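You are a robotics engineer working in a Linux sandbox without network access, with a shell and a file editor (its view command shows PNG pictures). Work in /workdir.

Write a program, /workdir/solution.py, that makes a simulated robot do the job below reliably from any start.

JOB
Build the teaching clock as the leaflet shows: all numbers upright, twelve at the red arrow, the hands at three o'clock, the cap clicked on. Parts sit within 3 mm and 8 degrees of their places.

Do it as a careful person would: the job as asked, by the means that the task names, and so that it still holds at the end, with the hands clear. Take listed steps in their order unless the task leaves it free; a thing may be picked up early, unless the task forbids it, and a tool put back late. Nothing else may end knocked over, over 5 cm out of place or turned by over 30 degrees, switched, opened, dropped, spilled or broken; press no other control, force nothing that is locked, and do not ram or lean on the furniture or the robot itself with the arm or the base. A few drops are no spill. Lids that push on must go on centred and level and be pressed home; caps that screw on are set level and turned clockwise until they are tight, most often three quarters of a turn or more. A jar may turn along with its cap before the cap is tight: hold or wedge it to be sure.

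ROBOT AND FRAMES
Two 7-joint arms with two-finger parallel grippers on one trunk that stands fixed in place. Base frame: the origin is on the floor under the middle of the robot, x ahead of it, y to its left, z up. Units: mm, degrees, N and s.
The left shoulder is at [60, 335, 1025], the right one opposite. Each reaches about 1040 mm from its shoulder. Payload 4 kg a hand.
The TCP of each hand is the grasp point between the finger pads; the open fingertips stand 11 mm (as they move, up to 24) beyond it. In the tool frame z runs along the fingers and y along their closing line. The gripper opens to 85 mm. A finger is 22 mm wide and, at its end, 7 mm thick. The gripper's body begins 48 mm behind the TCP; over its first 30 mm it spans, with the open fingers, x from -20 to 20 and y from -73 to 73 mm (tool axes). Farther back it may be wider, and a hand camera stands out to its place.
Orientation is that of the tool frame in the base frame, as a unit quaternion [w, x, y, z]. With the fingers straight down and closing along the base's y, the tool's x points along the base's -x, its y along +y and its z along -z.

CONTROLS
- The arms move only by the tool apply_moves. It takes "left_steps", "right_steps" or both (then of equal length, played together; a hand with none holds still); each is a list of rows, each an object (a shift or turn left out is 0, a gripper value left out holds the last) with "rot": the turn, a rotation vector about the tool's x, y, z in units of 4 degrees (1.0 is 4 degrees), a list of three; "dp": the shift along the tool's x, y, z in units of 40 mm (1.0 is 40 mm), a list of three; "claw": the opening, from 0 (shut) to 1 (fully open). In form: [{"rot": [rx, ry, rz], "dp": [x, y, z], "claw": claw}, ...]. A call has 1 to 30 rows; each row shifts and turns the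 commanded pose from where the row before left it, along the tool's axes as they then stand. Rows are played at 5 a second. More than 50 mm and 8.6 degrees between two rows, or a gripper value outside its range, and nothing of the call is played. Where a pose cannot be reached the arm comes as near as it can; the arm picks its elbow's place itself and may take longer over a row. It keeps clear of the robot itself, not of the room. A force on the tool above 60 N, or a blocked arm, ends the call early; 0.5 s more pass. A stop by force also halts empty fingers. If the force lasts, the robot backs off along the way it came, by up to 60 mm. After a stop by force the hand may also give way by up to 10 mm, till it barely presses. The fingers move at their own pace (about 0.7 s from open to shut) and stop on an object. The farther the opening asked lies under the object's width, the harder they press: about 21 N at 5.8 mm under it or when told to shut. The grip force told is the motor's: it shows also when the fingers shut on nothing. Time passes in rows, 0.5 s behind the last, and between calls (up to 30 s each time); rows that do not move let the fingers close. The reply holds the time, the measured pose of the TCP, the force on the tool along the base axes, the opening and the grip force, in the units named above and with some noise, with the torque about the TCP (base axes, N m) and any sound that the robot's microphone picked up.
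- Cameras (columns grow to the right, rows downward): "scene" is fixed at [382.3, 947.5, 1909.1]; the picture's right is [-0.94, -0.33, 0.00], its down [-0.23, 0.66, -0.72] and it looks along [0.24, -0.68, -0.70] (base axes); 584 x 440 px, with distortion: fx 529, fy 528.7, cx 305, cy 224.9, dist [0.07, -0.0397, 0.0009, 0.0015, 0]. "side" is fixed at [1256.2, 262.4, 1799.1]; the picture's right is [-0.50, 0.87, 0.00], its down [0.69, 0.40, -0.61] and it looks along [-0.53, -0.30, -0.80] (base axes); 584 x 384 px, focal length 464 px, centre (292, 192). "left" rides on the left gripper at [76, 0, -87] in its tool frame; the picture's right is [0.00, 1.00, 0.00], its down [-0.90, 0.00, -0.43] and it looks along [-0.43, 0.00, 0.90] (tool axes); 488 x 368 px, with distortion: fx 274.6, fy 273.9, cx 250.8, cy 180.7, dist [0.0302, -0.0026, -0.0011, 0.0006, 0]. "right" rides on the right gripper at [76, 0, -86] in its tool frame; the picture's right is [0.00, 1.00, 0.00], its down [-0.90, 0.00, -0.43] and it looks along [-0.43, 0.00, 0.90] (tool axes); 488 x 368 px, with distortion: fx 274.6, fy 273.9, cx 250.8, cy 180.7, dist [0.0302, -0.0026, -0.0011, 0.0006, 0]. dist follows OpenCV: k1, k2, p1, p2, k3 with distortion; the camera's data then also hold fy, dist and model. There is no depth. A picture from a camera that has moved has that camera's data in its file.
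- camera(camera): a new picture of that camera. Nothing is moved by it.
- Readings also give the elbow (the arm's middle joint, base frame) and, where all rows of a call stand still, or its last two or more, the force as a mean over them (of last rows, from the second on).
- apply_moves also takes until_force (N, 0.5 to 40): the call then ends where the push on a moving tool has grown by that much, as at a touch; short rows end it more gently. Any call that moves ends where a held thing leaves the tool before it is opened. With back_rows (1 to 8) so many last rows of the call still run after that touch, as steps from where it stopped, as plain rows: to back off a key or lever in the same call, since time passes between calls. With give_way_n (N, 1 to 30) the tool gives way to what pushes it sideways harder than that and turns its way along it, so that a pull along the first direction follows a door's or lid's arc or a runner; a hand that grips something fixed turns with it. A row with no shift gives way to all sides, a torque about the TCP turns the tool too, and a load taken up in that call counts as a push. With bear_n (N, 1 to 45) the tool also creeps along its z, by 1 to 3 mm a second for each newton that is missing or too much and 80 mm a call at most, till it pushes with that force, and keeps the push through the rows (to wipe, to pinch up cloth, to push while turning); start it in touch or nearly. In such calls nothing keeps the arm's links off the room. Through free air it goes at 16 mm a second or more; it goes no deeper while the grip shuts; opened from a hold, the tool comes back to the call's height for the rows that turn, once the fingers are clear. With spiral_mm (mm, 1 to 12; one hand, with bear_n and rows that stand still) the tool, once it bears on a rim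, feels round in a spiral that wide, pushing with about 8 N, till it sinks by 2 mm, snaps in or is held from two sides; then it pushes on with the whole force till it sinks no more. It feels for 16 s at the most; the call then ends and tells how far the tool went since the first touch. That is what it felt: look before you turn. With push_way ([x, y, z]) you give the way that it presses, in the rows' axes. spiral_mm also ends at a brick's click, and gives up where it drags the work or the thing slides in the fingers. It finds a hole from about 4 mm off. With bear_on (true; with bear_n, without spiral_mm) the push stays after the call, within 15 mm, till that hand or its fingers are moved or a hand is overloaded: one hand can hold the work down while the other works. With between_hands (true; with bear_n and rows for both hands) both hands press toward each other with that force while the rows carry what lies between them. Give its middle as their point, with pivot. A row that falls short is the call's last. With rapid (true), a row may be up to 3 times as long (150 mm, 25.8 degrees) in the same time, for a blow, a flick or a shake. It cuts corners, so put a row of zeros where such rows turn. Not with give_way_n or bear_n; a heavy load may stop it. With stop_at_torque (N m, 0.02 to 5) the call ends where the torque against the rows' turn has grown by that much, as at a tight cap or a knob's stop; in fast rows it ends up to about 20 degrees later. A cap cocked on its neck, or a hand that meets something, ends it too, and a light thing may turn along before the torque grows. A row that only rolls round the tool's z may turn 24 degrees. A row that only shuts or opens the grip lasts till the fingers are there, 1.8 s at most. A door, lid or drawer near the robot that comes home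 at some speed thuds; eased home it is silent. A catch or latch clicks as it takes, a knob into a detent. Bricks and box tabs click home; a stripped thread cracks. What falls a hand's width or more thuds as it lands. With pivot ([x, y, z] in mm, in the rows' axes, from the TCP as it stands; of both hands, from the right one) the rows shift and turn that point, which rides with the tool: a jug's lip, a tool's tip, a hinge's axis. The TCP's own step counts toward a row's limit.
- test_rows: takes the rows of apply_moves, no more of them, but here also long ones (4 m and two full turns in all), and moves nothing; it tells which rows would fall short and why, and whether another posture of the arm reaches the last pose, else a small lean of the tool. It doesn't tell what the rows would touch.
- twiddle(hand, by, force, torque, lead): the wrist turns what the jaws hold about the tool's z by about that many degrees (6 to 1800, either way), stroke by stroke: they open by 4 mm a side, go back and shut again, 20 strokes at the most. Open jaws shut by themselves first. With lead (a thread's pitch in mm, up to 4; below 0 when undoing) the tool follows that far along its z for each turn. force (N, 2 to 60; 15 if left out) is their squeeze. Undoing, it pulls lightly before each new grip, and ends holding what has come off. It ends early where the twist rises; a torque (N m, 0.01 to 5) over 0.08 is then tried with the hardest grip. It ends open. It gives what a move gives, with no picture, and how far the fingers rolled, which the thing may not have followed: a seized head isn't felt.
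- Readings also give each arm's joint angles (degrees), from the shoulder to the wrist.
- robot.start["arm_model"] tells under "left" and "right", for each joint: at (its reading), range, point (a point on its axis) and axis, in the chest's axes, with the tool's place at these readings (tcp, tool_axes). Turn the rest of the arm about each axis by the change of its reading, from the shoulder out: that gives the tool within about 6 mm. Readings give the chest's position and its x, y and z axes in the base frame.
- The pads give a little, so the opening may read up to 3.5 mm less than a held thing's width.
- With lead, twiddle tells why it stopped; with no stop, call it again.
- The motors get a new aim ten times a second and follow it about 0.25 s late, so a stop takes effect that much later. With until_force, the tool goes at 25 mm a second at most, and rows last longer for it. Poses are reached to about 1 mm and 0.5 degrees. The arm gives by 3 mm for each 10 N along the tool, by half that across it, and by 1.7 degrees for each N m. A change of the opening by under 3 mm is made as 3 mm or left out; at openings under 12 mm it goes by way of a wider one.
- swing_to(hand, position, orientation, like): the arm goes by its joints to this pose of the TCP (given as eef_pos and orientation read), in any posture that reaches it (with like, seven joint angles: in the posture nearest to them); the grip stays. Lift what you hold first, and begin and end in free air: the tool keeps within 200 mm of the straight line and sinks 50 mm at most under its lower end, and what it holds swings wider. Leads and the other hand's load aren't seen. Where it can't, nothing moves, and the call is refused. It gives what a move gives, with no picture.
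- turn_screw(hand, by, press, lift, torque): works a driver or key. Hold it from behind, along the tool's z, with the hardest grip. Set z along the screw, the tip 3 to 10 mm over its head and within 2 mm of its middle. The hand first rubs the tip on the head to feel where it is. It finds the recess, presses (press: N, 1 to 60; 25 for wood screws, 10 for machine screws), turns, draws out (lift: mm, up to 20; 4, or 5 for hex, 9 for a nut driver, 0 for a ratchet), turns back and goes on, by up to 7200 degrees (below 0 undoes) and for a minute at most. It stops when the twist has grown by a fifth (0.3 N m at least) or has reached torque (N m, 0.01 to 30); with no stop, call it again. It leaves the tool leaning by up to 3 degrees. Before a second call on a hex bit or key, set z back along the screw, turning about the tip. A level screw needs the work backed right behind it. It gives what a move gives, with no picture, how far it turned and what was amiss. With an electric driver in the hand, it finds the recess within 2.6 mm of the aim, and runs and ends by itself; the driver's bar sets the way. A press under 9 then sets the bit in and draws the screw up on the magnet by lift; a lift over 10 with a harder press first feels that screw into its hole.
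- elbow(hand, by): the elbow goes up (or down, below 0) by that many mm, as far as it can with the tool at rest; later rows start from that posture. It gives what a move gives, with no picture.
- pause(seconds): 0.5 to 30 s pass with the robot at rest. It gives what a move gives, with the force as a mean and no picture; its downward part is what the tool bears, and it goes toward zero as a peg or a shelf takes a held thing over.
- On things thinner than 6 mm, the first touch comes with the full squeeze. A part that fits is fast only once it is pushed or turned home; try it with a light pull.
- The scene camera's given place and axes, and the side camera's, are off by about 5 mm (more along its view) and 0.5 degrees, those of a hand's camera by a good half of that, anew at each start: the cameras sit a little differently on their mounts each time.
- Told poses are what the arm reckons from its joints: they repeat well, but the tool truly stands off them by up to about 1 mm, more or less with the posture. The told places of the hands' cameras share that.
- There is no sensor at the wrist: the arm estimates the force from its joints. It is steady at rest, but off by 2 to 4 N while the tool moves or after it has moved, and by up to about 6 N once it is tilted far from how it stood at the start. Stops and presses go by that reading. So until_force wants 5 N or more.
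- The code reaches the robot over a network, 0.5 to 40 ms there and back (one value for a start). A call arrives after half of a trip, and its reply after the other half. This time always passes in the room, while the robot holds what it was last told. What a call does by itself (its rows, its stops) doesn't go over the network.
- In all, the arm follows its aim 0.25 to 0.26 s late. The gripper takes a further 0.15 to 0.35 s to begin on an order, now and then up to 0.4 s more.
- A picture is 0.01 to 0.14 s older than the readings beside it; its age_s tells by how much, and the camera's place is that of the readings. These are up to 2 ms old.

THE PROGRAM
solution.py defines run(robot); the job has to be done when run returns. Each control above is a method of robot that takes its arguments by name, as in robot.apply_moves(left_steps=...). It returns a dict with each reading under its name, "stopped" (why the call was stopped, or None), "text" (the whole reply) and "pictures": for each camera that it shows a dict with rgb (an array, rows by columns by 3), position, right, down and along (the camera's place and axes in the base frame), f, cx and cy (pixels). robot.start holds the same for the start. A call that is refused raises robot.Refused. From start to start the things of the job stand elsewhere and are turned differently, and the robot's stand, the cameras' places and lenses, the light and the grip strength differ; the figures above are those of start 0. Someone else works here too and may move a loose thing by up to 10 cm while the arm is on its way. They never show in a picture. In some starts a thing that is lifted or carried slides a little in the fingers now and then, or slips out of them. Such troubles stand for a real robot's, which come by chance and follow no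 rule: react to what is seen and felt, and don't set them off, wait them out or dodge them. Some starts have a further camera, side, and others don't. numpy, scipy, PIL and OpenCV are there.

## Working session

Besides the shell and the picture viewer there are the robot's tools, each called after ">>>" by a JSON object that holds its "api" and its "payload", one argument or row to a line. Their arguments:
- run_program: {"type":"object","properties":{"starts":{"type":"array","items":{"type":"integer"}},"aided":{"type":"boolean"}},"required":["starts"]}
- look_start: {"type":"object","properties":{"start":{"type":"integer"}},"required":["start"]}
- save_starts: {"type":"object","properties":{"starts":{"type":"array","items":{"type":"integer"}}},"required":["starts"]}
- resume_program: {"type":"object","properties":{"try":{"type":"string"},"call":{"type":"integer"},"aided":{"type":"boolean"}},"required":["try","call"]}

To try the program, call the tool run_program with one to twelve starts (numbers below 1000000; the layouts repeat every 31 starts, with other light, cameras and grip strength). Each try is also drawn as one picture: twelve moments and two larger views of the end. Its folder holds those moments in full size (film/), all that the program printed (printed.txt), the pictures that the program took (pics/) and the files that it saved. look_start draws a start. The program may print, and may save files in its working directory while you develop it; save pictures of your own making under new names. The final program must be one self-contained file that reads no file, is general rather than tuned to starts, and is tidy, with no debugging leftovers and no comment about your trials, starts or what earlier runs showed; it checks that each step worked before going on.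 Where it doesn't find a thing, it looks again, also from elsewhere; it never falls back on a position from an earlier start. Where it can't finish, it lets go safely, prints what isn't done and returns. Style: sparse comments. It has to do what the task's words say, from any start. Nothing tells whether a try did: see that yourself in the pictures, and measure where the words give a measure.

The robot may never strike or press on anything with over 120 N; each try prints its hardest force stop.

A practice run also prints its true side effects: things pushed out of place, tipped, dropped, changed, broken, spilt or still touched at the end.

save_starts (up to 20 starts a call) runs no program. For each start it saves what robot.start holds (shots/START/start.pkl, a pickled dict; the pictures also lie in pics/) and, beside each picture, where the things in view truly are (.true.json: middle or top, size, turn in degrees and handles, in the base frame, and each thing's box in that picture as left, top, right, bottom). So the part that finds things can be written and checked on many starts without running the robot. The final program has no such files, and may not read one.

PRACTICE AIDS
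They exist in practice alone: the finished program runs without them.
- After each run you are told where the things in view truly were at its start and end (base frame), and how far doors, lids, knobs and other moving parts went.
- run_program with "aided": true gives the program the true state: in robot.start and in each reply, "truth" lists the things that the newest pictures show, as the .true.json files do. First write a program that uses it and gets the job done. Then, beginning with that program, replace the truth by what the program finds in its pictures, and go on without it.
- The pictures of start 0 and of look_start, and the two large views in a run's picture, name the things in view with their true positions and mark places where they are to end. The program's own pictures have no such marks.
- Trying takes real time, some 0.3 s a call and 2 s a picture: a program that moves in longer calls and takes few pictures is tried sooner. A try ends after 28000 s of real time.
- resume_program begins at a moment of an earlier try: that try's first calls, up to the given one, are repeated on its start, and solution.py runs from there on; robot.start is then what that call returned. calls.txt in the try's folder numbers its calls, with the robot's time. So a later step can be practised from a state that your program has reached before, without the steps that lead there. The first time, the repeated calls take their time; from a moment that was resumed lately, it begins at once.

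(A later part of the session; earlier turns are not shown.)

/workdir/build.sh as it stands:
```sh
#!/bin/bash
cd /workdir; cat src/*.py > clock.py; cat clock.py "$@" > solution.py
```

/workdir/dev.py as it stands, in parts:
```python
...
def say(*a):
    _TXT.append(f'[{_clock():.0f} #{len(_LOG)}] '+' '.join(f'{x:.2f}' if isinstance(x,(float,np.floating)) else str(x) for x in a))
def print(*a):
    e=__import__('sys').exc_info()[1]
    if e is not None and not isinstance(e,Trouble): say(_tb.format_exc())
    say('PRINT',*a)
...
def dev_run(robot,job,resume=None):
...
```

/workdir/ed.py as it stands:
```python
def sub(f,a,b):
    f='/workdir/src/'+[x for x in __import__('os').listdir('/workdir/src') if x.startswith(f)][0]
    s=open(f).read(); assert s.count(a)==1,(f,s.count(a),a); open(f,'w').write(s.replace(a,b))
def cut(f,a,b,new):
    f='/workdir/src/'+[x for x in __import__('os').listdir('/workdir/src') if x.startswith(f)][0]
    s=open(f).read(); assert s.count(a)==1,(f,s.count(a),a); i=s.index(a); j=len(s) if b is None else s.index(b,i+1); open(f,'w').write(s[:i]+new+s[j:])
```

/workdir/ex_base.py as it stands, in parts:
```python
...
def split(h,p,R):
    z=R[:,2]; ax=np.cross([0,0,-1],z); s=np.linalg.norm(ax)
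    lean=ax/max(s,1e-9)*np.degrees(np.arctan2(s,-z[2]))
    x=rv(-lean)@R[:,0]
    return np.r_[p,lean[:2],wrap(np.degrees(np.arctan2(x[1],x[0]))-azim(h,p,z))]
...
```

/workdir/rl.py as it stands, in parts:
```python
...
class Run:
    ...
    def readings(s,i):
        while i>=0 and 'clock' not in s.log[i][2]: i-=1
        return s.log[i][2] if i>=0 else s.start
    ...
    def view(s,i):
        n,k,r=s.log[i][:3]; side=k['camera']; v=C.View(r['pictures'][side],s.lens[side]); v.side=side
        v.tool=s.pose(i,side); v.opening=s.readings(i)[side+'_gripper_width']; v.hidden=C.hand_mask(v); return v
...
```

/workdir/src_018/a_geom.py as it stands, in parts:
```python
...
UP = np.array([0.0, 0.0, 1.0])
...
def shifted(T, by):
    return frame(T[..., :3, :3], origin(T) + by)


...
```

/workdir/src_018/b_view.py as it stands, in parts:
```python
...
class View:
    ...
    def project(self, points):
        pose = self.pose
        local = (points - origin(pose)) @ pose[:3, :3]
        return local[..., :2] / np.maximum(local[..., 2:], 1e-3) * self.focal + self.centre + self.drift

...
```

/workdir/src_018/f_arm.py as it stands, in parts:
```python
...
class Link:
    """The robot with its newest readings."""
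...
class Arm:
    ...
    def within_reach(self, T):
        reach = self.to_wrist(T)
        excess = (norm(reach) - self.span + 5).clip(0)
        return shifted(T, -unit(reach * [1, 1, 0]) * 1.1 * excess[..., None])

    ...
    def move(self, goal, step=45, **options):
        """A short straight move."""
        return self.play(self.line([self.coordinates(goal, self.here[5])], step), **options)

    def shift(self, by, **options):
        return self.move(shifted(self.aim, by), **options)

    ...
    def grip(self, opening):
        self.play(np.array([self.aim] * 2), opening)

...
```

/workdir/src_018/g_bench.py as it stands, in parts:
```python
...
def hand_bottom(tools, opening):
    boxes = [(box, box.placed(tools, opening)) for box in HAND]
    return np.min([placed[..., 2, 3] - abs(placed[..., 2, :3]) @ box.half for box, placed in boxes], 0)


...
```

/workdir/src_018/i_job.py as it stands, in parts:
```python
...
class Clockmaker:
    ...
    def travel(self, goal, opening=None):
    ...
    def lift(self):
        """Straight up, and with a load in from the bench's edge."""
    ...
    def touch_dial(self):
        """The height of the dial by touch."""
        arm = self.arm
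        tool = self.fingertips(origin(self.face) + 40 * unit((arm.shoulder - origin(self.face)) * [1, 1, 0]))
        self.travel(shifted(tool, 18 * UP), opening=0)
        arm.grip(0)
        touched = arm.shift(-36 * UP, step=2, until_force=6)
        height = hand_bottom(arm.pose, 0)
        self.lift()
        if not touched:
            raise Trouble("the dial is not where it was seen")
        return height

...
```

```bash
cd /workdir && cat > t42.py <<'E'
from rl import *
import sys
R=Run(sys.argv[1]); side=sys.argv[2]
for i in range(int(sys.argv[3]),int(sys.argv[4])):
    n,k,r=R.log[i][:3]
    if isinstance(r,dict) and 'clock' in r:
        print(i+1,n,[ (a,len(b)) for a,b in k.items() if 'steps' in a],r['clock'],np.round(r[side+'_eef_pos']),np.round(r[side+'_joint angles']),np.round(r[side+'_force']),r['stopped'], [l[:130] for l in r['text'].split('\n') if 'short' in l or 'reach' in l])
E
python3 t42.py 018_start113 right 22 34
```

```text
24 apply_moves [('left_steps', 9)] 37.2 [ 380. -455. 1085.] [ 31.  29.  85.  87. -23. 101.  32.] [ 0. -0. -0.] None []
25 apply_moves [('right_steps', 11)] 40.7 [ 575.  -17. 1000.] [ 73.  57.  96.  85. -73.  83. -53.] [-1.  0. -1.] None []
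27 apply_moves [('right_steps', 14)] 44.1 [587. -19. 929.] [ 56.  61.  75.  59. -58.  93.  31.] [-4. -2. 20.] None []
28 pause [] 45.1 [587. -19. 929.] [ 56.  61.  75.  59. -58.  93.  31.] [-4. -2. 21.] None []
29 apply_moves [('right_steps', 1)] 45.8 [587. -19. 929.] [ 57.  61.  76.  59. -58.  94.  31.] [-10.  -5.  44.] None []
30 pause [] 46.8 [587. -19. 929.] [ 56.  61.  76.  59. -58.  94.  31.] [-10.  -5.  44.] None []
31 apply_moves [('right_steps', 9)] 49.9 [ 562.  -94. 1071.] [ 69.  42.  96.  90. -68.  84.  -4.] [-2.  1. -0.] None []
32 pause [] 50.9 [ 563.  -94. 1071.] [ 69.  42.  96.  90. -68.  84.  -4.] [-2.  1. -0.] None []
33 apply_moves [('right_steps', 1)] 51.6 [ 561.  -98. 1101.] [ 69.  40.  97.  87. -66.  86.  -6.] [-1.  1. -2.] None []
```

```bash
cd /workdir && python3 - <<'E'
from ed import *
sub('i_','''        self.travel(shifted(tool, 18 * UP), opening=0)
        arm.grip(0)
        touched = arm.shift(-36 * UP, step=2, until_force=6)
        height = hand_bottom(arm.pose, 0)
        self.lift()
        if not touched:
''','''        self.travel(arm.within_reach(shifted(tool, 48 * UP)), opening=0)
        arm.grip(0)
        early = arm.move(shifted(tool, 18 * UP), step=5, until_force=8)
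        touched = not early and arm.shift(-36 * UP, step=2, until_force=6)
        height = hand_bottom(arm.pose, 0)
        self.lift()
        if not touched:
''')
E
cat > ex4.py <<'E'

# ======== stress test: the harness itself lets go of parts on the way
_rng=None; _DROP={'left':None,'n':{}}
_pick=Clockmaker.pick
def _pick2(self,thing,move):
    _pick(self,thing,move); p=thing.part
    n=_DROP['n'].get(p.name,0)
    chance=(0.22 if isinstance(p,Block) else 0.75)*(n<2)
    _DROP['left']=int(_rng.integers(2,26)) if _rng.random()<chance else None
Clockmaker.pick=_pick2
_call=Link.call
def _call2(self,control,**k):
    c=_STATE.get('c')
    if control=='apply_moves' and c and c.held and _DROP['left'] is not None and len(k)==1:
        key,rows=next(iter(k.items()))
        if not any('claw' in r for r in rows):
            if len(rows)>_DROP['left']:
                i=_DROP['left']; _DROP['left']=None; rows=[dict(r) for r in rows[:i+2]]; side=key[:-6]
                rows[max(i-1,0)]['claw']=min((self.readings[side+'_gripper_width']+9)/85,1)
                _DROP['n'][c.held[0].name]=_DROP['n'].get(c.held[0].name,0)+1
                _call(self,control,**{key:rows}); r=_call(self,control,**{key:[{'claw':0.0}]})
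                say('  stop: INJECTED the held thing left the tool')
                return dict(r,stopped='injected: the held thing left the tool')
            _DROP['left']-=len(rows)
    return _call(self,control,**k)
Link.call=_call2
def run(robot):
    global _rng
    _rng=np.random.default_rng(int(robot.start['pictures']['scene']['rgb'].sum()))
    dev_run(robot,_whole)
E
cat ex1.py; ./build.sh dev.py ex4.py; python3 -c "import solution"
```

```text
_job=_whole
def run(robot): dev_run(robot,_job)
```

>>> {"api": "run_program", "payload": {
  "starts": [117,119,120,121,123,95,97,99,100,103]
}}

```text
start 117: the program ran to its end; ended at 1168 s after 818 calls; force stops 0; side effects: none; picture: runs/019_start117/film.png
truly, at the start (base frame, mm): teaching clock face middle [629.0, 105.0, 878.0], turned -90.0 degrees; number seven block middle [720.0, 292.0, 872.0], turned -142.0 degrees; number two block middle [597.0, 392.0, 872.0], turned 58.0 degrees; number twelve block middle [484.0, 501.0, 863.0], turned -47.0 degrees; number nine block middle [523.0, 282.0, 872.0], turned 38.0 degrees; number four block middle [627.0, 519.0, 872.0], turned 10.0 degrees; number five block middle [538.0, 413.0, 872.0], turned -86.0 degrees; number one block middle [675.0, -318.0, 872.0], turned 18.0 degrees; number ten block middle [523.0, -156.0, 872.0], turned 71.0 degrees; number six block middle [595.0, -345.0, 863.0], turned -170.0 degrees; number eleven block middle [731.0, -157.0, 872.0], turned 25.0 degrees; number three block middle [578.0, -58.0, 872.0], turned -6.0 degrees; number eight block middle [755.0, -288.0, 866.0], turned -83.0 degrees; hour hand middle [749.0, 462.0, 865.0], turned -170.0 degrees; minute hand middle [674.0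, -208.0, 865.0], turned -80.0 degrees; axle cap middle [687.0, -273.0, 867.0], turned 86.0 degrees
truly, at the end (base frame, mm): teaching clock face middle [629.0, 106.0, 878.0], turned -90.0 degrees; number seven block middle [547.0, 152.0, 874.0], turned -90.0 degrees; number two block middle [677.0, 25.0, 874.0], turned -90.0 degrees; number twelve block middle [724.0, 106.0, 874.0], turned -89.0 degrees; number nine block middle [628.0, 200.0, 874.0], turned -90.0 degrees; number four block middle [582.0, 24.0, 874.0], turned -90.0 degrees; number five block middle [548.0, 58.0, 874.0], turned -90.0 degrees; number one block middle [711.0, 60.0, 874.0], turned -89.0 degrees; number ten block middle [675.0, 188.0, 874.0], turned -89.0 degrees; number six block middle [535.0, 104.0, 874.0], turned -89.0 degrees; number eleven block middle [710.0, 154.0, 874.0], turned -89.0 degrees; number three block middle [630.0, 11.0, 874.0], turned -89.0 degrees; number eight block middle [581.0, 186.0, 874.0], turned -89.0 degrees; hour hand middle [629.0, 94.0, 877.0], turned -180.0 degrees; minute hand middle [652.0, 106.0, 889.0], turned -89.0 degrees; axle cap middle [629.0, 106.0, 904.0], turned 105.0 degrees
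missing [] capped True retries 5

start 119: the program ran to its end; ended at 981 s after 688 calls; force stops 0; side effects: none; picture: runs/019_start119/film.png
truly, at the start (base frame, mm): teaching clock face middle [635.0, 150.0, 878.0], turned -90.0 degrees; number seven block middle [719.0, 318.0, 872.0], turned 3.0 degrees; number two block middle [539.0, 508.0, 872.0], turned -96.0 degrees; number twelve block middle [529.0, 565.0, 872.0], turned 142.0 degrees; number nine block middle [613.0, 592.0, 863.0], turned 24.0 degrees; number four block middle [602.0, 352.0, 872.0], turned -140.0 degrees; number five block middle [516.0, 285.0, 860.0], turned -171.0 degrees; number one block middle [553.0, -90.0, 872.0], turned 130.0 degrees; number ten block middle [557.0, -167.0, 872.0], turned -168.0 degrees; number six block middle [743.0, -265.0, 872.0], turned 57.0 degrees; number eleven block middle [591.0, -19.0, 872.0], turned -137.0 degrees; number three block middle [601.0, -128.0, 872.0], turned 89.0 degrees; number eight block middle [670.0, -73.0, 872.0], turned -92.0 degrees; hour hand middle [737.0, 408.0, 865.0], turned -81.0 degrees; minute hand middle [750.0, -85.0, 865.0], turned -81.0 degrees; axle cap middle [681.0, -248.0, 867.0], turned 69.0 degrees
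truly, at the end (base frame, mm): teaching clock face middle [600.0, 131.0, 878.0], turned -91.0 degrees; number seven block middle [519.0, 179.0, 874.0], turned -91.0 degrees; number two block middle [646.0, 49.0, 874.0], turned -91.0 degrees; number twelve block middle [694.0, 129.0, 874.0], turned -91.0 degrees; number nine block middle [601.0, 225.0, 874.0], turned -91.0 degrees; number four block middle [552.0, 51.0, 874.0], turned -91.0 degrees; number five block middle [518.0, 85.0, 874.0], turned -91.0 degrees; number one block middle [680.0, 82.0, 874.0], turned -91.0 degrees; number ten block middle [648.0, 211.0, 874.0], turned -91.0 degrees; number six block middle [506.0, 133.0, 874.0], turned -91.0 degrees; number eleven block middle [682.0, 177.0, 874.0], turned -91.0 degrees; number three block middle [598.0, 36.0, 874.0], turned -91.0 degrees; number eight block middle [554.0, 213.0, 874.0], turned -91.0 degrees; hour hand middle [600.0, 119.0, 877.0], turned 179.0 degrees; minute hand middle [623.0, 131.0, 889.0], turned -91.0 degrees; axle cap middle [600.0, 131.0, 904.0], turned 103.0 degrees
missing [] capped True retries 6

start 120: the program ran to its end; ended at 977 s after 701 calls; force stops 0; side effects: none; picture: runs/019_start120/film.png
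truly, at the start (base frame, mm): teaching clock face middle [629.0, 4.0, 878.0], turned -92.0 degrees; number seven block middle [529.0, 389.0, 872.0], turned 56.0 degrees; number two block middle [602.0, 235.0, 872.0], turned -32.0 degrees; number twelve block middle [761.0, 243.0, 869.0], turned 120.0 degrees; number nine block middle [685.0, 230.0, 872.0], turned -126.0 degrees; number four block middle [595.0, 294.0, 872.0], turned -179.0 degrees; number five block middle [744.0, 360.0, 872.0], turned -19.0 degrees; number one block middle [615.0, -190.0, 872.0], turned 26.0 degrees; number ten block middle [557.0, -378.0, 872.0], turned 85.0 degrees; number six block middle [542.0, -448.0, 863.0], turned 12.0 degrees; number eleven block middle [631.0, -318.0, 872.0], turned -12.0 degrees; number three block middle [758.0, -353.0, 869.0], turned -41.0 degrees; number eight block middle [513.0, -271.0, 863.0], turned 176.0 degrees; hour hand middle [692.0, 378.0, 865.0], turned -174.0 degrees; minute hand middle [712.0, -239.0, 865.0], turned 48.0 degrees; axle cap middle [681.0, -357.0, 867.0], turned 24.0 degrees
truly, at the end (base frame, mm): teaching clock face middle [629.0, 4.0, 878.0], turned -92.0 degrees; number seven block middle [549.0, 55.0, 874.0], turned -92.0 degrees; number two block middle [673.0, -79.0, 874.0], turned -92.0 degrees; number twelve block middle [723.0, 1.0, 874.0], turned -92.0 degrees; number nine block middle [632.0, 99.0, 874.0], turned -92.0 degrees; number four block middle [579.0, -75.0, 874.0], turned -92.0 degrees; number five block middle [546.0, -40.0, 874.0], turned -92.0 degrees; number one block middle [708.0, -46.0, 874.0], turned -92.0 degrees; number ten block middle [679.0, 84.0, 874.0], turned -92.0 degrees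; number six block middle [535.0, 8.0, 874.0], turned -92.0 degrees; number eleven block middle [713.0, 48.0, 874.0], turned -92.0 degrees; number three block middle [625.0, -90.0, 874.0], turned -92.0 degrees; number eight block middle [585.0, 88.0, 874.0], turned -92.0 degrees; hour hand middle [628.0, -7.0, 877.0], turned -3.0 degrees; minute hand middle [652.0, 4.0, 889.0], turned -92.0 degrees; axle cap middle [629.0, 4.0, 904.0], turned 48.0 degrees
missing [] capped True retries 5

start 121: the program ran to its end; ended at 1919 s after 1209 calls; force stops 0; side effects: none; picture: runs/019_start121/film.png
truly, at the start (base frame, mm): teaching clock face middle [635.0, 100.0, 878.0], turned -90.0 degrees; number seven block middle [515.0, 523.0, 872.0], turned 172.0 degrees; number two block middle [676.0, 398.0, 872.0], turned -138.0 degrees; number twelve block middle [526.0, 345.0, 872.0], turned 157.0 degrees; number nine block middle [734.0, 377.0, 872.0], turned 132.0 degrees; number four block middle [668.0, 471.0, 872.0], turned 26.0 degrees; number five block middle [526.0, 279.0, 872.0], turned 170.0 degrees; number one block middle [544.0, -68.0, 872.0], turned 36.0 degrees; number ten block middle [502.0, -215.0, 867.0], turned -65.0 degrees; number six block middle [633.0, -291.0, 872.0], turned -157.0 degrees; number eleven block middle [599.0, -144.0, 872.0], turned -151.0 degrees; number three block middle [728.0, -307.0, 872.0], turned -95.0 degrees; number eight block middle [491.0, -137.0, 866.0], turned -98.0 degrees; hour hand middle [739.0, 478.0, 865.0], turned 46.0 degrees; minute hand middle [727.0, -190.0, 865.0], turned -67.0 degrees; axle cap middle [679.0, -304.0, 867.0], turned 148.0 degrees
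truly, at the end (base frame, mm): teaching clock face middle [635.0, 100.0, 878.0], turned -90.0 degrees; number seven block middle [553.0, 147.0, 874.0], turned -90.0 degrees; number two block middle [681.0, 18.0, 874.0], turned -90.0 degrees; number twelve block middle [729.0, 100.0, 874.0], turned -90.0 degrees; number nine block middle [635.0, 194.0, 874.0], turned -90.0 degrees; number four block middle [588.0, 19.0, 874.0], turned -90.0 degrees; number five block middle [553.0, 53.0, 874.0], turned -90.0 degrees; number one block middle [716.0, 53.0, 874.0], turned -90.0 degrees; number ten block middle [682.0, 182.0, 874.0], turned -90.0 degrees; number six block middle [541.0, 100.0, 874.0], turned -90.0 degrees; number eleven block middle [717.0, 148.0, 874.0], turned -90.0 degrees; number three block middle [634.0, 6.0, 874.0], turned -90.0 degrees; number eight block middle [587.0, 182.0, 874.0], turned -90.0 degrees; hour hand middle [606.0, 99.0, 881.0], turned 120.0 degrees; minute hand middle [727.0, -190.0, 865.0], turned -67.0 degrees; axle cap middle [679.0, -304.0, 867.0], turned 148.0 degrees
missing ['hour hand', 'minute hand', 'cap'] capped False retries 42

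start 123: the program ran to its end; ended at 1629 s after 1098 calls; force stops 0; side effects: none; picture: runs/019_start123/film.png
truly, at the start (base frame, mm): teaching clock face middle [635.0, 100.0, 878.0], turned -90.0 degrees; number seven block middle [671.0, 307.0, 872.0], turned -166.0 degrees; number two block middle [495.0, 547.0, 860.0], turned 36.0 degrees; number twelve block middle [582.0, 556.0, 863.0], turned 25.0 degrees; number nine block middle [756.0, 357.0, 863.0], turned -74.0 degrees; number four block middle [650.0, 368.0, 872.0], turned -45.0 degrees; number five block middle [582.0, 283.0, 872.0], turned 2.0 degrees; number one block middle [566.0, -265.0, 872.0], turned 21.0 degrees; number ten block middle [544.0, -45.0, 867.0], turned -90.0 degrees; number six block middle [618.0, -318.0, 872.0], turned -106.0 degrees; number eleven block middle [490.0, -325.0, 860.0], turned -164.0 degrees; number three block middle [645.0, -42.0, 863.0], turned 21.0 degrees; number eight block middle [505.0, -104.0, 868.0], turned -126.0 degrees; hour hand middle [667.0, 450.0, 865.0], turned -85.0 degrees; minute hand middle [764.0, -168.0, 863.0], turned -67.0 degrees; axle cap middle [727.0, -319.0, 867.0], turned 45.0 degrees
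truly, at the end (base frame, mm): teaching clock face middle [635.0, 100.0, 878.0], turned -90.0 degrees; number seven block middle [553.0, 147.0, 874.0], turned -90.0 degrees; number two block middle [682.0, 19.0, 874.0], turned -90.0 degrees; number twelve block middle [729.0, 100.0, 874.0], turned -90.0 degrees; number nine block middle [634.0, 195.0, 874.0], turned -90.0 degrees; number four block middle [587.0, 19.0, 874.0], turned -90.0 degrees; number five block middle [553.0, 53.0, 874.0], turned -90.0 degrees; number one block middle [717.0, 54.0, 874.0], turned -90.0 degrees; number ten block middle [681.0, 182.0, 874.0], turned -89.0 degrees; number six block middle [540.0, 100.0, 874.0], turned -89.0 degrees; number eleven block middle [716.0, 148.0, 874.0], turned -90.0 degrees; number three block middle [635.0, 6.0, 874.0], turned -90.0 degrees; number eight block middle [587.0, 182.0, 874.0], turned -89.0 degrees; hour hand middle [652.0, 231.0, 860.0], turned 168.0 degrees; minute hand middle [764.0, -168.0, 863.0], turned -67.0 degrees; axle cap middle [727.0, -319.0, 867.0], turned 45.0 degrees
missing ['hour hand', 'minute hand', 'cap'] capped False retries 12

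start 95: the program ran to its end; ended at 2092 s after 1419 calls; force stops 0; side effects: none; picture: runs/019_start95/film.png
truly, at the start (base frame, mm): teaching clock face middle [635.0, 0.0, 878.0], turned -90.0 degrees; number seven block middle [727.0, 434.0, 867.0], turned 27.0 degrees; number two block middle [497.0, 300.0, 860.0], turned -38.0 degrees; number twelve block middle [543.0, 252.0, 872.0], turned -67.0 degrees; number nine block middle [522.0, 163.0, 872.0], turned -146.0 degrees; number four block middle [733.0, 374.0, 872.0], turned -36.0 degrees; number five block middle [639.0, 406.0, 872.0], turned -1.0 degrees; number one block middle [515.0, -219.0, 872.0], turned 2.0 degrees; number ten block middle [514.0, -324.0, 872.0], turned -118.0 degrees; number six block middle [573.0, -293.0, 872.0], turned 107.0 degrees; number eleven block middle [558.0, -434.0, 860.0], turned 66.0 degrees; number three block middle [656.0, -276.0, 872.0], turned -139.0 degrees; number eight block middle [686.0, -400.0, 872.0], turned -170.0 degrees; hour hand middle [701.0, 203.0, 865.0], turned 96.0 degrees; minute hand middle [731.0, -185.0, 868.0], turned 52.0 degrees; axle cap middle [740.0, -291.0, 867.0], turned -51.0 degrees
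truly, at the end (base frame, mm): teaching clock face middle [634.0, 0.0, 878.0], turned -90.0 degrees; number seven block middle [553.0, 48.0, 874.0], turned -90.0 degrees; number two block middle [680.0, -81.0, 874.0], turned -90.0 degrees; number twelve block middle [728.0, 0.0, 874.0], turned -90.0 degrees; number nine block middle [633.0, 94.0, 874.0], turned -90.0 degrees; number four block middle [586.0, -81.0, 874.0], turned -90.0 degrees; number five block middle [552.0, -46.0, 874.0], turned -90.0 degrees; number one block middle [715.0, -47.0, 874.0], turned -90.0 degrees; number ten block middle [680.0, 82.0, 874.0], turned -90.0 degrees; number six block middle [540.0, 0.0, 874.0], turned -90.0 degrees; number eleven block middle [715.0, 48.0, 874.0], turned -90.0 degrees; number three block middle [633.0, -94.0, 874.0], turned -90.0 degrees; number eight block middle [587.0, 82.0, 874.0], turned -90.0 degrees; hour hand middle [634.0, -11.0, 877.0], turned -1.0 degrees; minute hand middle [657.0, 1.0, 889.0], turned -90.0 degrees; axle cap middle [634.0, 1.0, 905.0], turned -56.0 degrees
missing ['cap'] capped False retries 17

start 97: the program ran to its end; ended at 1799 s after 1193 calls; force stops 0; side effects: none; picture: runs/019_start97/film.png
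truly, at the start (base frame, mm): teaching clock face middle [635.0, 0.0, 878.0], turned -90.0 degrees; number seven block middle [504.0, 276.0, 864.0], turned -45.0 degrees; number two block middle [667.0, 398.0, 872.0], turned 39.0 degrees; number twelve block middle [610.0, 245.0, 872.0], turned 43.0 degrees; number nine block middle [711.0, 283.0, 872.0], turned 175.0 degrees; number four block middle [542.0, 348.0, 872.0], turned -62.0 degrees; number five block middle [720.0, 174.0, 860.0], turned 162.0 degrees; number one block middle [546.0, -416.0, 872.0], turned 156.0 degrees; number ten block middle [531.0, -294.0, 872.0], turned 112.0 degrees; number six block middle [491.0, -205.0, 863.0], turned -125.0 degrees; number eleven block middle [612.0, -191.0, 872.0], turned 106.0 degrees; number three block middle [578.0, -358.0, 872.0], turned 26.0 degrees; number eight block middle [746.0, -384.0, 872.0], turned 73.0 degrees; hour hand middle [754.0, 406.0, 865.0], turned -153.0 degrees; minute hand middle [720.0, -176.0, 865.0], turned 60.0 degrees; axle cap middle [693.0, -325.0, 867.0], turned 124.0 degrees
truly, at the end (base frame, mm): teaching clock face middle [635.0, 1.0, 878.0], turned -90.0 degrees; number seven block middle [553.0, 48.0, 874.0], turned -90.0 degrees; number two block middle [682.0, -80.0, 874.0], turned -90.0 degrees; number twelve block middle [728.0, 2.0, 874.0], turned -90.0 degrees; number nine block middle [634.0, 96.0, 874.0], turned -90.0 degrees; number four block middle [588.0, -81.0, 874.0], turned -90.0 degrees; number five block middle [553.0, -46.0, 874.0], turned -90.0 degrees; number one block middle [716.0, -46.0, 874.0], turned -90.0 degrees; number ten block middle [681.0, 82.0, 874.0], turned -90.0 degrees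; number six block middle [540.0, 1.0, 874.0], turned -89.0 degrees; number eleven block middle [716.0, 49.0, 874.0], turned -90.0 degrees; number three block middle [635.0, -92.0, 874.0], turned -90.0 degrees; number eight block middle [587.0, 83.0, 874.0], turned -90.0 degrees; hour hand middle [635.0, -11.0, 877.0], turned 1.0 degrees; minute hand middle [658.0, 2.0, 889.0], turned -89.0 degrees; axle cap middle [635.0, 1.0, 904.0], turned 151.0 degrees
missing [] capped True retries 16

start 99: the program ran to its end; ended at 2004 s after 1361 calls; force stops 0; side effects: none; picture: runs/019_start99/film.png
truly, at the start (base frame, mm): teaching clock face middle [627.0, 151.0, 878.0], turned -94.0 degrees; number seven block middle [510.0, 551.0, 868.0], turned -33.0 degrees; number two block middle [775.0, 417.0, 860.0], turned -71.0 degrees; number twelve block middle [740.0, 353.0, 872.0], turned 103.0 degrees; number nine block middle [620.0, 351.0, 872.0], turned 91.0 degrees; number four block middle [706.0, 423.0, 872.0], turned 174.0 degrees; number five block middle [627.0, 580.0, 869.0], turned -13.0 degrees; number one block middle [606.0, -292.0, 864.0], turned -166.0 degrees; number ten block middle [544.0, -168.0, 872.0], turned -86.0 degrees; number six block middle [632.0, -120.0, 872.0], turned 152.0 degrees; number eleven block middle [576.0, -38.0, 872.0], turned 62.0 degrees; number three block middle [663.0, -29.0, 872.0], turned -177.0 degrees; number eight block middle [699.0, -260.0, 872.0], turned 48.0 degrees; hour hand middle [600.0, 459.0, 865.0], turned 133.0 degrees; minute hand middle [735.0, -94.0, 865.0], turned -174.0 degrees; axle cap middle [734.0, -175.0, 867.0], turned 1.0 degrees
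truly, at the end (base frame, mm): teaching clock face middle [626.0, 151.0, 878.0], turned -94.0 degrees; number seven block middle [548.0, 204.0, 874.0], turned -94.0 degrees; number two block middle [668.0, 67.0, 874.0], turned -94.0 degrees; number twelve block middle [720.0, 145.0, 874.0], turned -94.0 degrees; number nine block middle [632.0, 245.0, 874.0], turned -94.0 degrees; number four block middle [574.0, 73.0, 874.0], turned -94.0 degrees; number five block middle [541.0, 109.0, 874.0], turned -93.0 degrees; number one block middle [705.0, 99.0, 874.0], turned -94.0 degrees; number ten block middle [678.0, 230.0, 874.0], turned -94.0 degrees; number six block middle [532.0, 157.0, 874.0], turned -94.0 degrees; number eleven block middle [710.0, 193.0, 874.0], turned -94.0 degrees; number three block middle [620.0, 57.0, 874.0], turned -94.0 degrees; number eight block middle [584.0, 235.0, 874.0], turned -94.0 degrees; hour hand middle [625.0, 140.0, 877.0], turned 175.0 degrees; minute hand middle [649.0, 150.0, 889.0], turned -94.0 degrees; axle cap middle [626.0, 151.0, 905.0], turned 33.0 degrees
missing ['cap'] capped False retries 13

start 100: the program ran to its end; ended at 1852 s after 1206 calls; force stops 0; side effects: none; picture: runs/019_start100/film.png
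truly, at the start (base frame, mm): teaching clock face middle [635.0, 0.0, 878.0], turned -90.0 degrees; number seven block middle [489.0, 354.0, 864.0], turned -98.0 degrees; number two block middle [567.0, 356.0, 872.0], turned 41.0 degrees; number twelve block middle [492.0, 174.0, 863.0], turned -80.0 degrees; number nine block middle [683.0, 417.0, 872.0], turned 111.0 degrees; number four block middle [634.0, 347.0, 872.0], turned -137.0 degrees; number five block middle [723.0, 449.0, 860.0], turned -61.0 degrees; number one block middle [534.0, -174.0, 872.0], turned -72.0 degrees; number ten block middle [530.0, -227.0, 872.0], turned 11.0 degrees; number six block middle [725.0, -182.0, 872.0], turned 19.0 degrees; number eleven block middle [659.0, -169.0, 872.0], turned 5.0 degrees; number three block middle [614.0, -318.0, 872.0], turned -18.0 degrees; number eight block middle [489.0, -359.0, 860.0], turned -105.0 degrees; hour hand middle [671.0, 198.0, 865.0], turned 46.0 degrees; minute hand middle [701.0, -278.0, 865.0], turned -27.0 degrees; axle cap middle [745.0, -389.0, 867.0], turned -177.0 degrees
truly, at the end (base frame, mm): teaching clock face middle [634.0, 0.0, 878.0], turned -90.0 degrees; number seven block middle [553.0, 47.0, 874.0], turned -90.0 degrees; number two block middle [682.0, -81.0, 874.0], turned -90.0 degrees; number twelve block middle [728.0, 1.0, 874.0], turned -90.0 degrees; number nine block middle [633.0, 95.0, 874.0], turned -90.0 degrees; number four block middle [587.0, -81.0, 874.0], turned -90.0 degrees; number five block middle [552.0, -47.0, 874.0], turned -90.0 degrees; number one block middle [716.0, -46.0, 874.0], turned -90.0 degrees; number ten block middle [680.0, 82.0, 874.0], turned -90.0 degrees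; number six block middle [540.0, 0.0, 874.0], turned -90.0 degrees; number eleven block middle [716.0, 47.0, 874.0], turned -90.0 degrees; number three block middle [634.0, -93.0, 874.0], turned -90.0 degrees; number eight block middle [586.0, 81.0, 874.0], turned -90.0 degrees; hour hand middle [634.0, -11.0, 877.0], turned 180.0 degrees; minute hand middle [657.0, 1.0, 889.0], turned -90.0 degrees; axle cap middle [634.0, 0.0, 904.0], turned -146.0 degrees
missing [] capped True retries 21

start 103: the program ran to its end; ended at 1174 s after 851 calls; force stops 0; side effects: none; picture: runs/019_start103/film.png
truly, at the start (base frame, mm): teaching clock face middle [630.0, 52.0, 878.0], turned -92.0 degrees; number seven block middle [563.0, 450.0, 872.0], turned 113.0 degrees; number two block middle [674.0, 462.0, 872.0], turned -75.0 degrees; number twelve block middle [540.0, 225.0, 872.0], turned -152.0 degrees; number nine block middle [757.0, 483.0, 863.0], turned -108.0 degrees; number four block middle [730.0, 422.0, 872.0], turned -48.0 degrees; number five block middle [514.0, 420.0, 872.0], turned 161.0 degrees; number one block middle [530.0, -133.0, 872.0], turned -70.0 degrees; number ten block middle [646.0, -191.0, 872.0], turned -94.0 degrees; number six block middle [740.0, -309.0, 872.0], turned -179.0 degrees; number eleven block middle [574.0, -83.0, 866.0], turned -165.0 degrees; number three block middle [604.0, -253.0, 872.0], turned -115.0 degrees; number eight block middle [692.0, -332.0, 872.0], turned -38.0 degrees; hour hand middle [745.0, 330.0, 861.0], turned -162.0 degrees; minute hand middle [735.0, -146.0, 865.0], turned -94.0 degrees; axle cap middle [680.0, -274.0, 867.0], turned 89.0 degrees
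truly, at the end (base frame, mm): teaching clock face middle [601.0, 60.0, 878.0], turned -94.0 degrees; number seven block middle [523.0, 113.0, 874.0], turned -94.0 degrees; number two block middle [642.0, -25.0, 874.0], turned -94.0 degrees; number twelve block middle [694.0, 53.0, 874.0], turned -94.0 degrees; number nine block middle [607.0, 154.0, 874.0], turned -94.0 degrees; number four block middle [549.0, -18.0, 874.0], turned -94.0 degrees; number five block middle [516.0, 19.0, 874.0], turned -94.0 degrees; number one block middle [679.0, 8.0, 874.0], turned -94.0 degrees; number ten block middle [653.0, 139.0, 874.0], turned -94.0 degrees; number six block middle [507.0, 66.0, 874.0], turned -94.0 degrees; number eleven block middle [685.0, 102.0, 874.0], turned -94.0 degrees; number three block middle [594.0, -34.0, 874.0], turned -94.0 degrees; number eight block middle [559.0, 145.0, 874.0], turned -94.0 degrees; hour hand middle [600.0, 53.0, 911.0], turned 177.0 degrees; minute hand middle [735.0, -146.0, 865.0], turned -94.0 degrees; axle cap middle [680.0, -274.0, 867.0], turned 89.0 degrees
missing ['hour hand', 'minute hand', 'cap'] capped False retries 9
```

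```bash
cd /workdir; for s in 95 99; do echo == $s; awk '/===== cap/{f=1} f' runs/019_start$s/dev.txt | grep -v -E "^\[[0-9]+ #[0-9]+\] (face|near|stock|held)" | cut -c1-150 | head -34; done
```

```text
== 95
[1376 #968] ===== cap (resume call 968)
[1385 #973] inspect cap 1.03 1.03 False 1 [ 740.  -291.8  866.8] tilt 0 ('black', array([ 740.4, -292.3,  864.3]))
[1385 #973] PLAN cap right w20 tilt 0 lean 0->0 cost 0.7 tip [ 0.  0. -5.] FINAL
[1388 #975] hover 0.91 [ 0.1  0.4 -0.   0.   0.   0. ]
[1407 #993]   stop: INJECTED the held thing left the tool
[1408 #994] PRINT The cap needs another try: injected: the held thing left the tool.
[1408 #995]   stop: stopped in row 1 (right hand): the held thing left the tool; the commanded pose is now the measured one
[1416 #1001] inspect None ('black', array([633.7,   0.5, 871.6]))
[1442 #1012] inspect None ('black', array([780.2, 126.1, 861.6]))
[1495 #1047] inspect None ('black', array([780.1, 100.4, 871.6]))
[1505 #1053] inspect None ('black', array([634.5,  -2.3, 904.4]))
[1571 #1098] inspect None ('black', array([636. ,  29.6, 873.1]))
[1598 #1110] inspect None ('black', array([781.9, 125.7, 857.3]))
[1606 #1114] inspect None ('black', array([648.7, -18.4, 871.9]))
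[1615 #1120] inspect None ('black', array([660.2,   8.5, 871.5]))
[1619 #1124] inspect None ('black', array([942.8, 220.7, 870.7]))
[1626 #1128] inspect None ('black', array([772.3,  18.5, 871.2]))
[1634 #1134] inspect None ('black', array([633.5,   0.7, 905.2]))
[1634 #1134] PRINT The cap is left out for now: it is not to be seen.
[1634 #1134] ----- review
[1639 #1139] seated block 1 0.91
[1639 #1139] seated block 2 0.93
[1639 #1139] seated block 3 0.94
[1639 #1139] seated block 4 0.90
[1639 #1139] seated block 5 0.91
[1639 #1139] seated block 6 0.91
[1639 #1139] seated block 7 0.92
[1639 #1139] seated block 8 0.93
[1639 #1139] seated block 9 0.92
[1639 #1139] seated block 10 0.92
[1639 #1139] seated block 11 0.93
[1639 #1139] seated block 12 0.93
[1639 #1139] seated hour hand 0.59 [ 0.5 -0.1  0.   0.   0.  -0.7]
[1639 #1139] seated minute hand 0.71 [ 0.2  0.1  0.   0.  -0.   1.1]
== 99
[1316 #879] ===== cap (resume call 879)
[1323 #884] inspect cap 1.02 1.02 False 1 [ 733.  -174.9  866.5] tilt 0 ('black', array([ 735.5, -175.4,  864.2]))
[1323 #884] PLAN cap right w20 tilt 0 lean 10->10 cost 1.4 tip [-0.   0.4 -2.5] FINAL
[1334 #888] hover 0.00 [0. 0. 0. 0. 0. 0.]
[1334 #888] hover2 0.02 [-0.  -0.5 -0.  -0.   0.  -0. ]
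[1334 #888] PRINT The cap needs another try: it no longer lies where it was seen.
[1341 #893] inspect None ('black', array([ 733. , -174.9,  866.5]))
[1378 #921] inspect cap 1.02 1.02 False 1 [735.5 -96.8 866.4] tilt 0 ('black', array([736.7, -96.7, 865. ]))
[1378 #921] PLAN cap right w20 tilt 0 lean 10->10 cost 1.5 tip [-0.   0.4 -2.5] FINAL
[1388 #925] hover 0.94 [ 1.4  0.4  0.   0.  -0.   0. ]
[1398 #935]   stop: INJECTED the held thing left the tool
[1400 #936] PRINT The cap needs another try: injected: the held thing left the tool.
[1406 #941] inspect None ('black', array([682.3,  -5.5, 871.9]))
[1441 #971] inspect cap 1.02 1.02 False 1 [704.6 -47.4 866.4] tilt 0 ('black', array([706. , -46.7, 865.5]))
[1441 #971] PLAN cap left w20 tilt 0 lean 10->10 cost 1.4 tip [ 0.  -0.4 -2.5] FINAL
[1445 #973] hover 0.94 [ 0.  -0.4  0.  -0.  -0.  -0. ]
[1461 #988]   stop: INJECTED the held thing left the tool
[1462 #989] PRINT The cap needs another try: injected: the held thing left the tool.
[1472 #996] inspect None ('black', array([625.6, 150.6, 871.9]))
[1494 #1006] inspect None ('black', array([778.6, 272.1, 870. ]))
[1543 #1041] inspect None ('black', array([779.4, 276.5, 866.2]))
[1554 #1047] inspect None ('black', array([625.1, 161.4, 894.1]))
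[1563 #1053] inspect None ('black', array([626. , 148.4, 882.9]))
[1614 #1095] inspect None ('black', array([622. , 133.8, 879.6]))
[1639 #1106] inspect None ('black', array([781.5, 277.7, 854.9]))
[1647 #1110] inspect None ('black', array([643. , 140.7, 868.8]))
[1656 #1116] inspect None ('black', array([626.9, 151.8, 904.8]))
[1656 #1116] PRINT The cap is left out for now: it is not to be seen.
[1656 #1116] ----- review
[1660 #1120] seated block 1 0.93
[1660 #1120] seated block 2 0.92
[1660 #1120] seated block 3 0.94
[1660 #1120] seated block 4 0.90
[1660 #1120] seated block 5 0.90
```

```bash
cd /workdir && for s in 121 123 103; do echo == $s; awk '/===== hour/{f=1} f' runs/019_start$s/dev.txt | grep -v -E "^\[[0-9]+ #[0-9]+\] (face|near|stock|held|  stop)" | cut -c1-150 | head -22; done
```

```text
== 121
[1206 #784] ===== hour hand (resume call 784)
[1212 #788] inspect hour hand 0.73 0.73 True 0 [747.2 470.5 862.8] tilt 22 ('red', array([740.9, 479.3, 864. ]))
[1212 #788] PLAN hour hand left w23 tilt 22 lean 22->40 cost 9.1 tip [ 2.1 -5.   4.5] rest
[1217 #790] hover 0.29 [-2.7  1.9 -0.  -0.  -0.   0.1]
[1217 #790] hover2 0.60 [ 0.  -0.2 -0.   0.   0.  -0. ]
[1241 #809] inspect hour hand 0.88 0.88 True 0 [593.2 121.3 877.3] tilt 0 ('red', array([600.6, 124.6, 874.4]))
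[1241 #809] PLAN hour hand left w23 tilt 0 lean 0->0 cost 1.4 tip [ 0.  0. -1.] FINAL
[1245 #811] hover 0.88 [-0.   0.1  0.  -0.   0.   0.1]
[1258 #822] PRINT The hour hand needs another try: injected: the held thing left the tool.
[1263 #827] inspect hour hand 0.79 0.79 True 0 [604.4 122.8 877.1] tilt 0 ('red', array([608.9, 132.7, 872.2]))
[1263 #827] PLAN hour hand left w23 tilt 0 lean 0->0 cost 1.4 tip [0. 0. 0.] FINAL
[1266 #829] hover 0.87 [ 0.5 -0.1  0.  -0.  -0.  -0.1]
[1279 #840] PRINT The hour hand needs another try: injected: the held thing left the tool.
[1295 #851] inspect hour hand 0.63 0.63 True 0 [600.9 109.4 882.6] tilt 91 ('red', array([617.7, 133.2, 872.2]))
[1295 #851] PRINT The hour hand needs another try: no grasp is free and within reach.
[1314 #862] inspect hour hand 0.65 0.65 True 0 [600.8 109.4 883.4] tilt 91 ('red', array([606.7,  99.6, 881.2]))
[1314 #862] PRINT The hour hand needs another try: no grasp is free and within reach.
[1333 #873] inspect hour hand 0.59 0.59 True 0 [601.3 109.6 883.2] tilt 93 ('red', array([606.5,  99.5, 881.8]))
[1333 #873] PRINT The hour hand needs another try: no grasp is free and within reach.
[1354 #884] inspect hour hand 0.66 0.66 True 0 [601.  109.5 883.2] tilt 91 ('red', array([607.1,  99.8, 881.8]))
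[1354 #884] PRINT The hour hand needs another try: no grasp is free and within reach.
[1373 #895] inspect hour hand 0.59 0.59 True 0 [600.9 109.5 882.5] tilt 93 ('red', array([606.7,  99.7, 881.7]))
== 123
[1258 #824] ===== hour hand (resume call 824)
[1264 #828] inspect hour hand 0.79 0.79 True 0 [655.  449.2 865.3] tilt 0 ('red', array([666.3, 451.1, 864.2]))
[1264 #828] PLAN hour hand left w23 tilt 0 lean 0->0 cost 1.4 tip [ 0.  0. -1.] FINAL
[1266 #830] hover 0.80 [ 0.3  0.  -0.   0.  -0.  -0.1]
[1279 #839] PRINT The hour hand needs another try: injected: the held thing left the tool.
[1286 #844] inspect None ('red', array([633. , 203.7, 872. ]))
[1338 #884] inspect None ('red', array([653.4, 231.5, 858.5]))
[1404 #932] inspect None ('red', array([653.5, 232.2, 863.2]))
[1404 #932] PRINT The hour hand is left out for now: it is not to be seen.
[1404 #932] ===== hour hand (resume call 932)
[1454 #967] inspect None ('red', array([652.2, 232.8, 860.7]))
[1516 #1014] inspect None ('red', array([653.2, 232. , 865.5]))
[1516 #1014] PRINT The hour hand is left out for now: it is not to be seen.
[1516 #1014] ===== hour hand (resume call 1014)
[1562 #1049] inspect None ('red', array([653.2, 231.7, 859.6]))
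[1624 #1096] inspect None ('red', array([652.2, 232.5, 862.2]))
[1624 #1096] PRINT The hour hand is left out for now: it is not to be seen.
[1624 #1096] PRINT Stopped: the leaflet's next step cannot follow
[1624 #1096] Traceback (most recent call last):
  File "solution.py", line 1910, in _whole
    try: step()
         ~~~~^^
== 103
[869 #601] ===== hour hand (resume call 601)
[874 #605] inspect hour hand 0.78 0.78 True 0 [741.9 340.4 862.8] tilt 29 ('red', array([746.4, 330.4, 858.3]))
[874 #605] PLAN hour hand left w23 tilt 29 lean 23->40 cost 8.2 tip [-7.1 -2.9  6.4] FINAL
[877 #607] hover 0.54 [-0.1  0.6 -0.  -0.  -0.  -0. ]
[877 #607] hover2 0.61 [-0.1  0.6 -0.  -0.  -0.  -0. ]
[888 #617] PRINT The hour hand needs another try: injected: the held thing left the tool.
[896 #622] inspect hour hand 0.82 0.82 True 0 [759.9 345.1 856.4] tilt 0 ('red', array([742.3, 352.4, 872.2]))
[896 #622] PLAN hour hand left w23 tilt 0 lean 10->10 cost 2.5 tip [-1.6 -3.9 -0.8] FINAL
[899 #624] hover 0.57 [-0.4 -0.3 -0.  -0.   0.  -0. ]
[899 #624] hover2 0.63 [-0.9 -0.7 -0.  -0.   0.  -0. ]
[914 #637] PRINT The hour hand needs another try: injected: the held thing left the tool.
[922 #644] inspect None ('red', array([599.2,  72.5, 872.2]))
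[994 #707] PRINT The hour hand is left out for now: it is not to be seen.
[994 #707] ===== hour hand (resume call 707)
[1036 #736] inspect None ('red', array([603.9,  29.1, 885.9]))
[1078 #777] PRINT The hour hand is left out for now: it is not to be seen.
[1078 #777] ===== hour hand (resume call 777)
[1119 #805] inspect None ('red', array([603.7,  29. , 885.7]))
[1162 #847] PRINT The hour hand is left out for now: it is not to be seen.
[1162 #847] PRINT Stopped: the leaflet's next step cannot follow
[1162 #847] Traceback (most recent call last):
  File "solution.py", line 1910, in _whole
```

```bash
cd /workdir && cat rl.py && cat > t43.py <<'E'
from rl import *
import sys,cv2
# crops of the pictures before given calls, round a world point
out=[]
for spec in sys.argv[2:]:
    run,call,n,x,y,z=spec.split(','); R=Run(run); row=[]
    idx=[i for i in range(int(call)) if R.log[i][0]=='camera'][-int(n):]
    for i in idx:
        v=R.view(i); p=v.project(np.array([[float(x),float(y),float(z)]]))[0].astype(int)
        im=cv2.copyMakeBorder(v.rgb.clip(0,255).astype(np.uint8),200,200,200,200,0); p=p.clip(-100,500)+200
        row.append(cv2.resize(im[p[1]-70:p[1]+70,p[0]-70:p[0]+70],None,fx=2,fy=2,interpolation=cv2.INTER_CUBIC))
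    out.append(np.hstack(row+[np.zeros_like(row[0])]*(4-len(row))))
cv2.imwrite(sys.argv[1],np.vstack(out)[...,::-1])
E
python3 t43.py tmp/a.png 019_start121,851,4,605,105,882 019_start123,884,4,652,231,860 019_start103,644,4,600,53,905
```

```text
import pickle,cv2,numpy as np
import clock as C
np.set_printoptions(precision=2,suppress=True,linewidth=200)
class Run:
        s.d=d=pickle.load(open(f'runs/{path}/log.pkl','rb')); s.log=d['log']; s.face=d['face']; s.start=d['start']
        s.lens={}
        for side,e in zip(('left','right'),d['lens']): s.lens[side]=C.Lens(); s.lens[side].error=e
        s.cams=[i for i,l in enumerate(s.log) if l[0]=='camera']
    def readings(s,i):
        while i>=0 and 'clock' not in s.log[i][2]: i-=1
        return s.log[i][2] if i>=0 else s.start
    def pose(s,i,side):
        r=s.readings(i); return C.frame(C.Rotation.from_quat(np.roll(r[side+'_orientation'],-1)).as_matrix(),r[side+'_eef_pos'])
    def view(s,i):
        n,k,r=s.log[i][:3]; side=k['camera']; v=C.View(r['pictures'][side],s.lens[side]); v.side=side
        v.tool=s.pose(i,side); v.opening=s.readings(i)[side+'_gripper_width']; v.hidden=C.hand_mask(v); return v
def rect(v,T,half=130,k=4):
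    a=np.arange(-half*k,half*k+1)/k
    p=np.stack([*np.meshgrid(a,-a),np.zeros((len(a),len(a)))],-1)
    return np.nan_to_num(v.colours(C.carry(T,p))).astype(np.uint8)[:,:,::-1].copy()
def big(v,k=3): return cv2.resize(v.rgb.astype(np.uint8)[:,:,::-1],None,fx=k,fy=k,interpolation=cv2.INTER_CUBIC)
def poly(im,v,pts,col,k=3,closed=True):
    cv2.polylines(im,[np.round(((v.project(pts)+.5)*k-.5)*16).astype(np.int32)],closed,col,1,cv2.LINE_AA,4)
def draw(im,v,part,pose,col=(0,255,0),k=3):
    for piece in part.pieces:
        px=((v.project(C.carry(pose,piece))+.5)*k-.5)
        cv2.polylines(im,[cv2.convexHull(np.round(px*16).astype(np.int32))],True,col,1,cv2.LINE_AA,4)
def pocket(n,grow=0):
    o=C.circle(16.1+grow/.866,6) if n%3==1 else C.oblong(10.5+grow,16+grow) if n%3==2 else C.oblong(13+grow,13+grow)
    return np.c_[o,np.zeros(len(o))]+C.polar(C.POCKET_RING,30*n)
```

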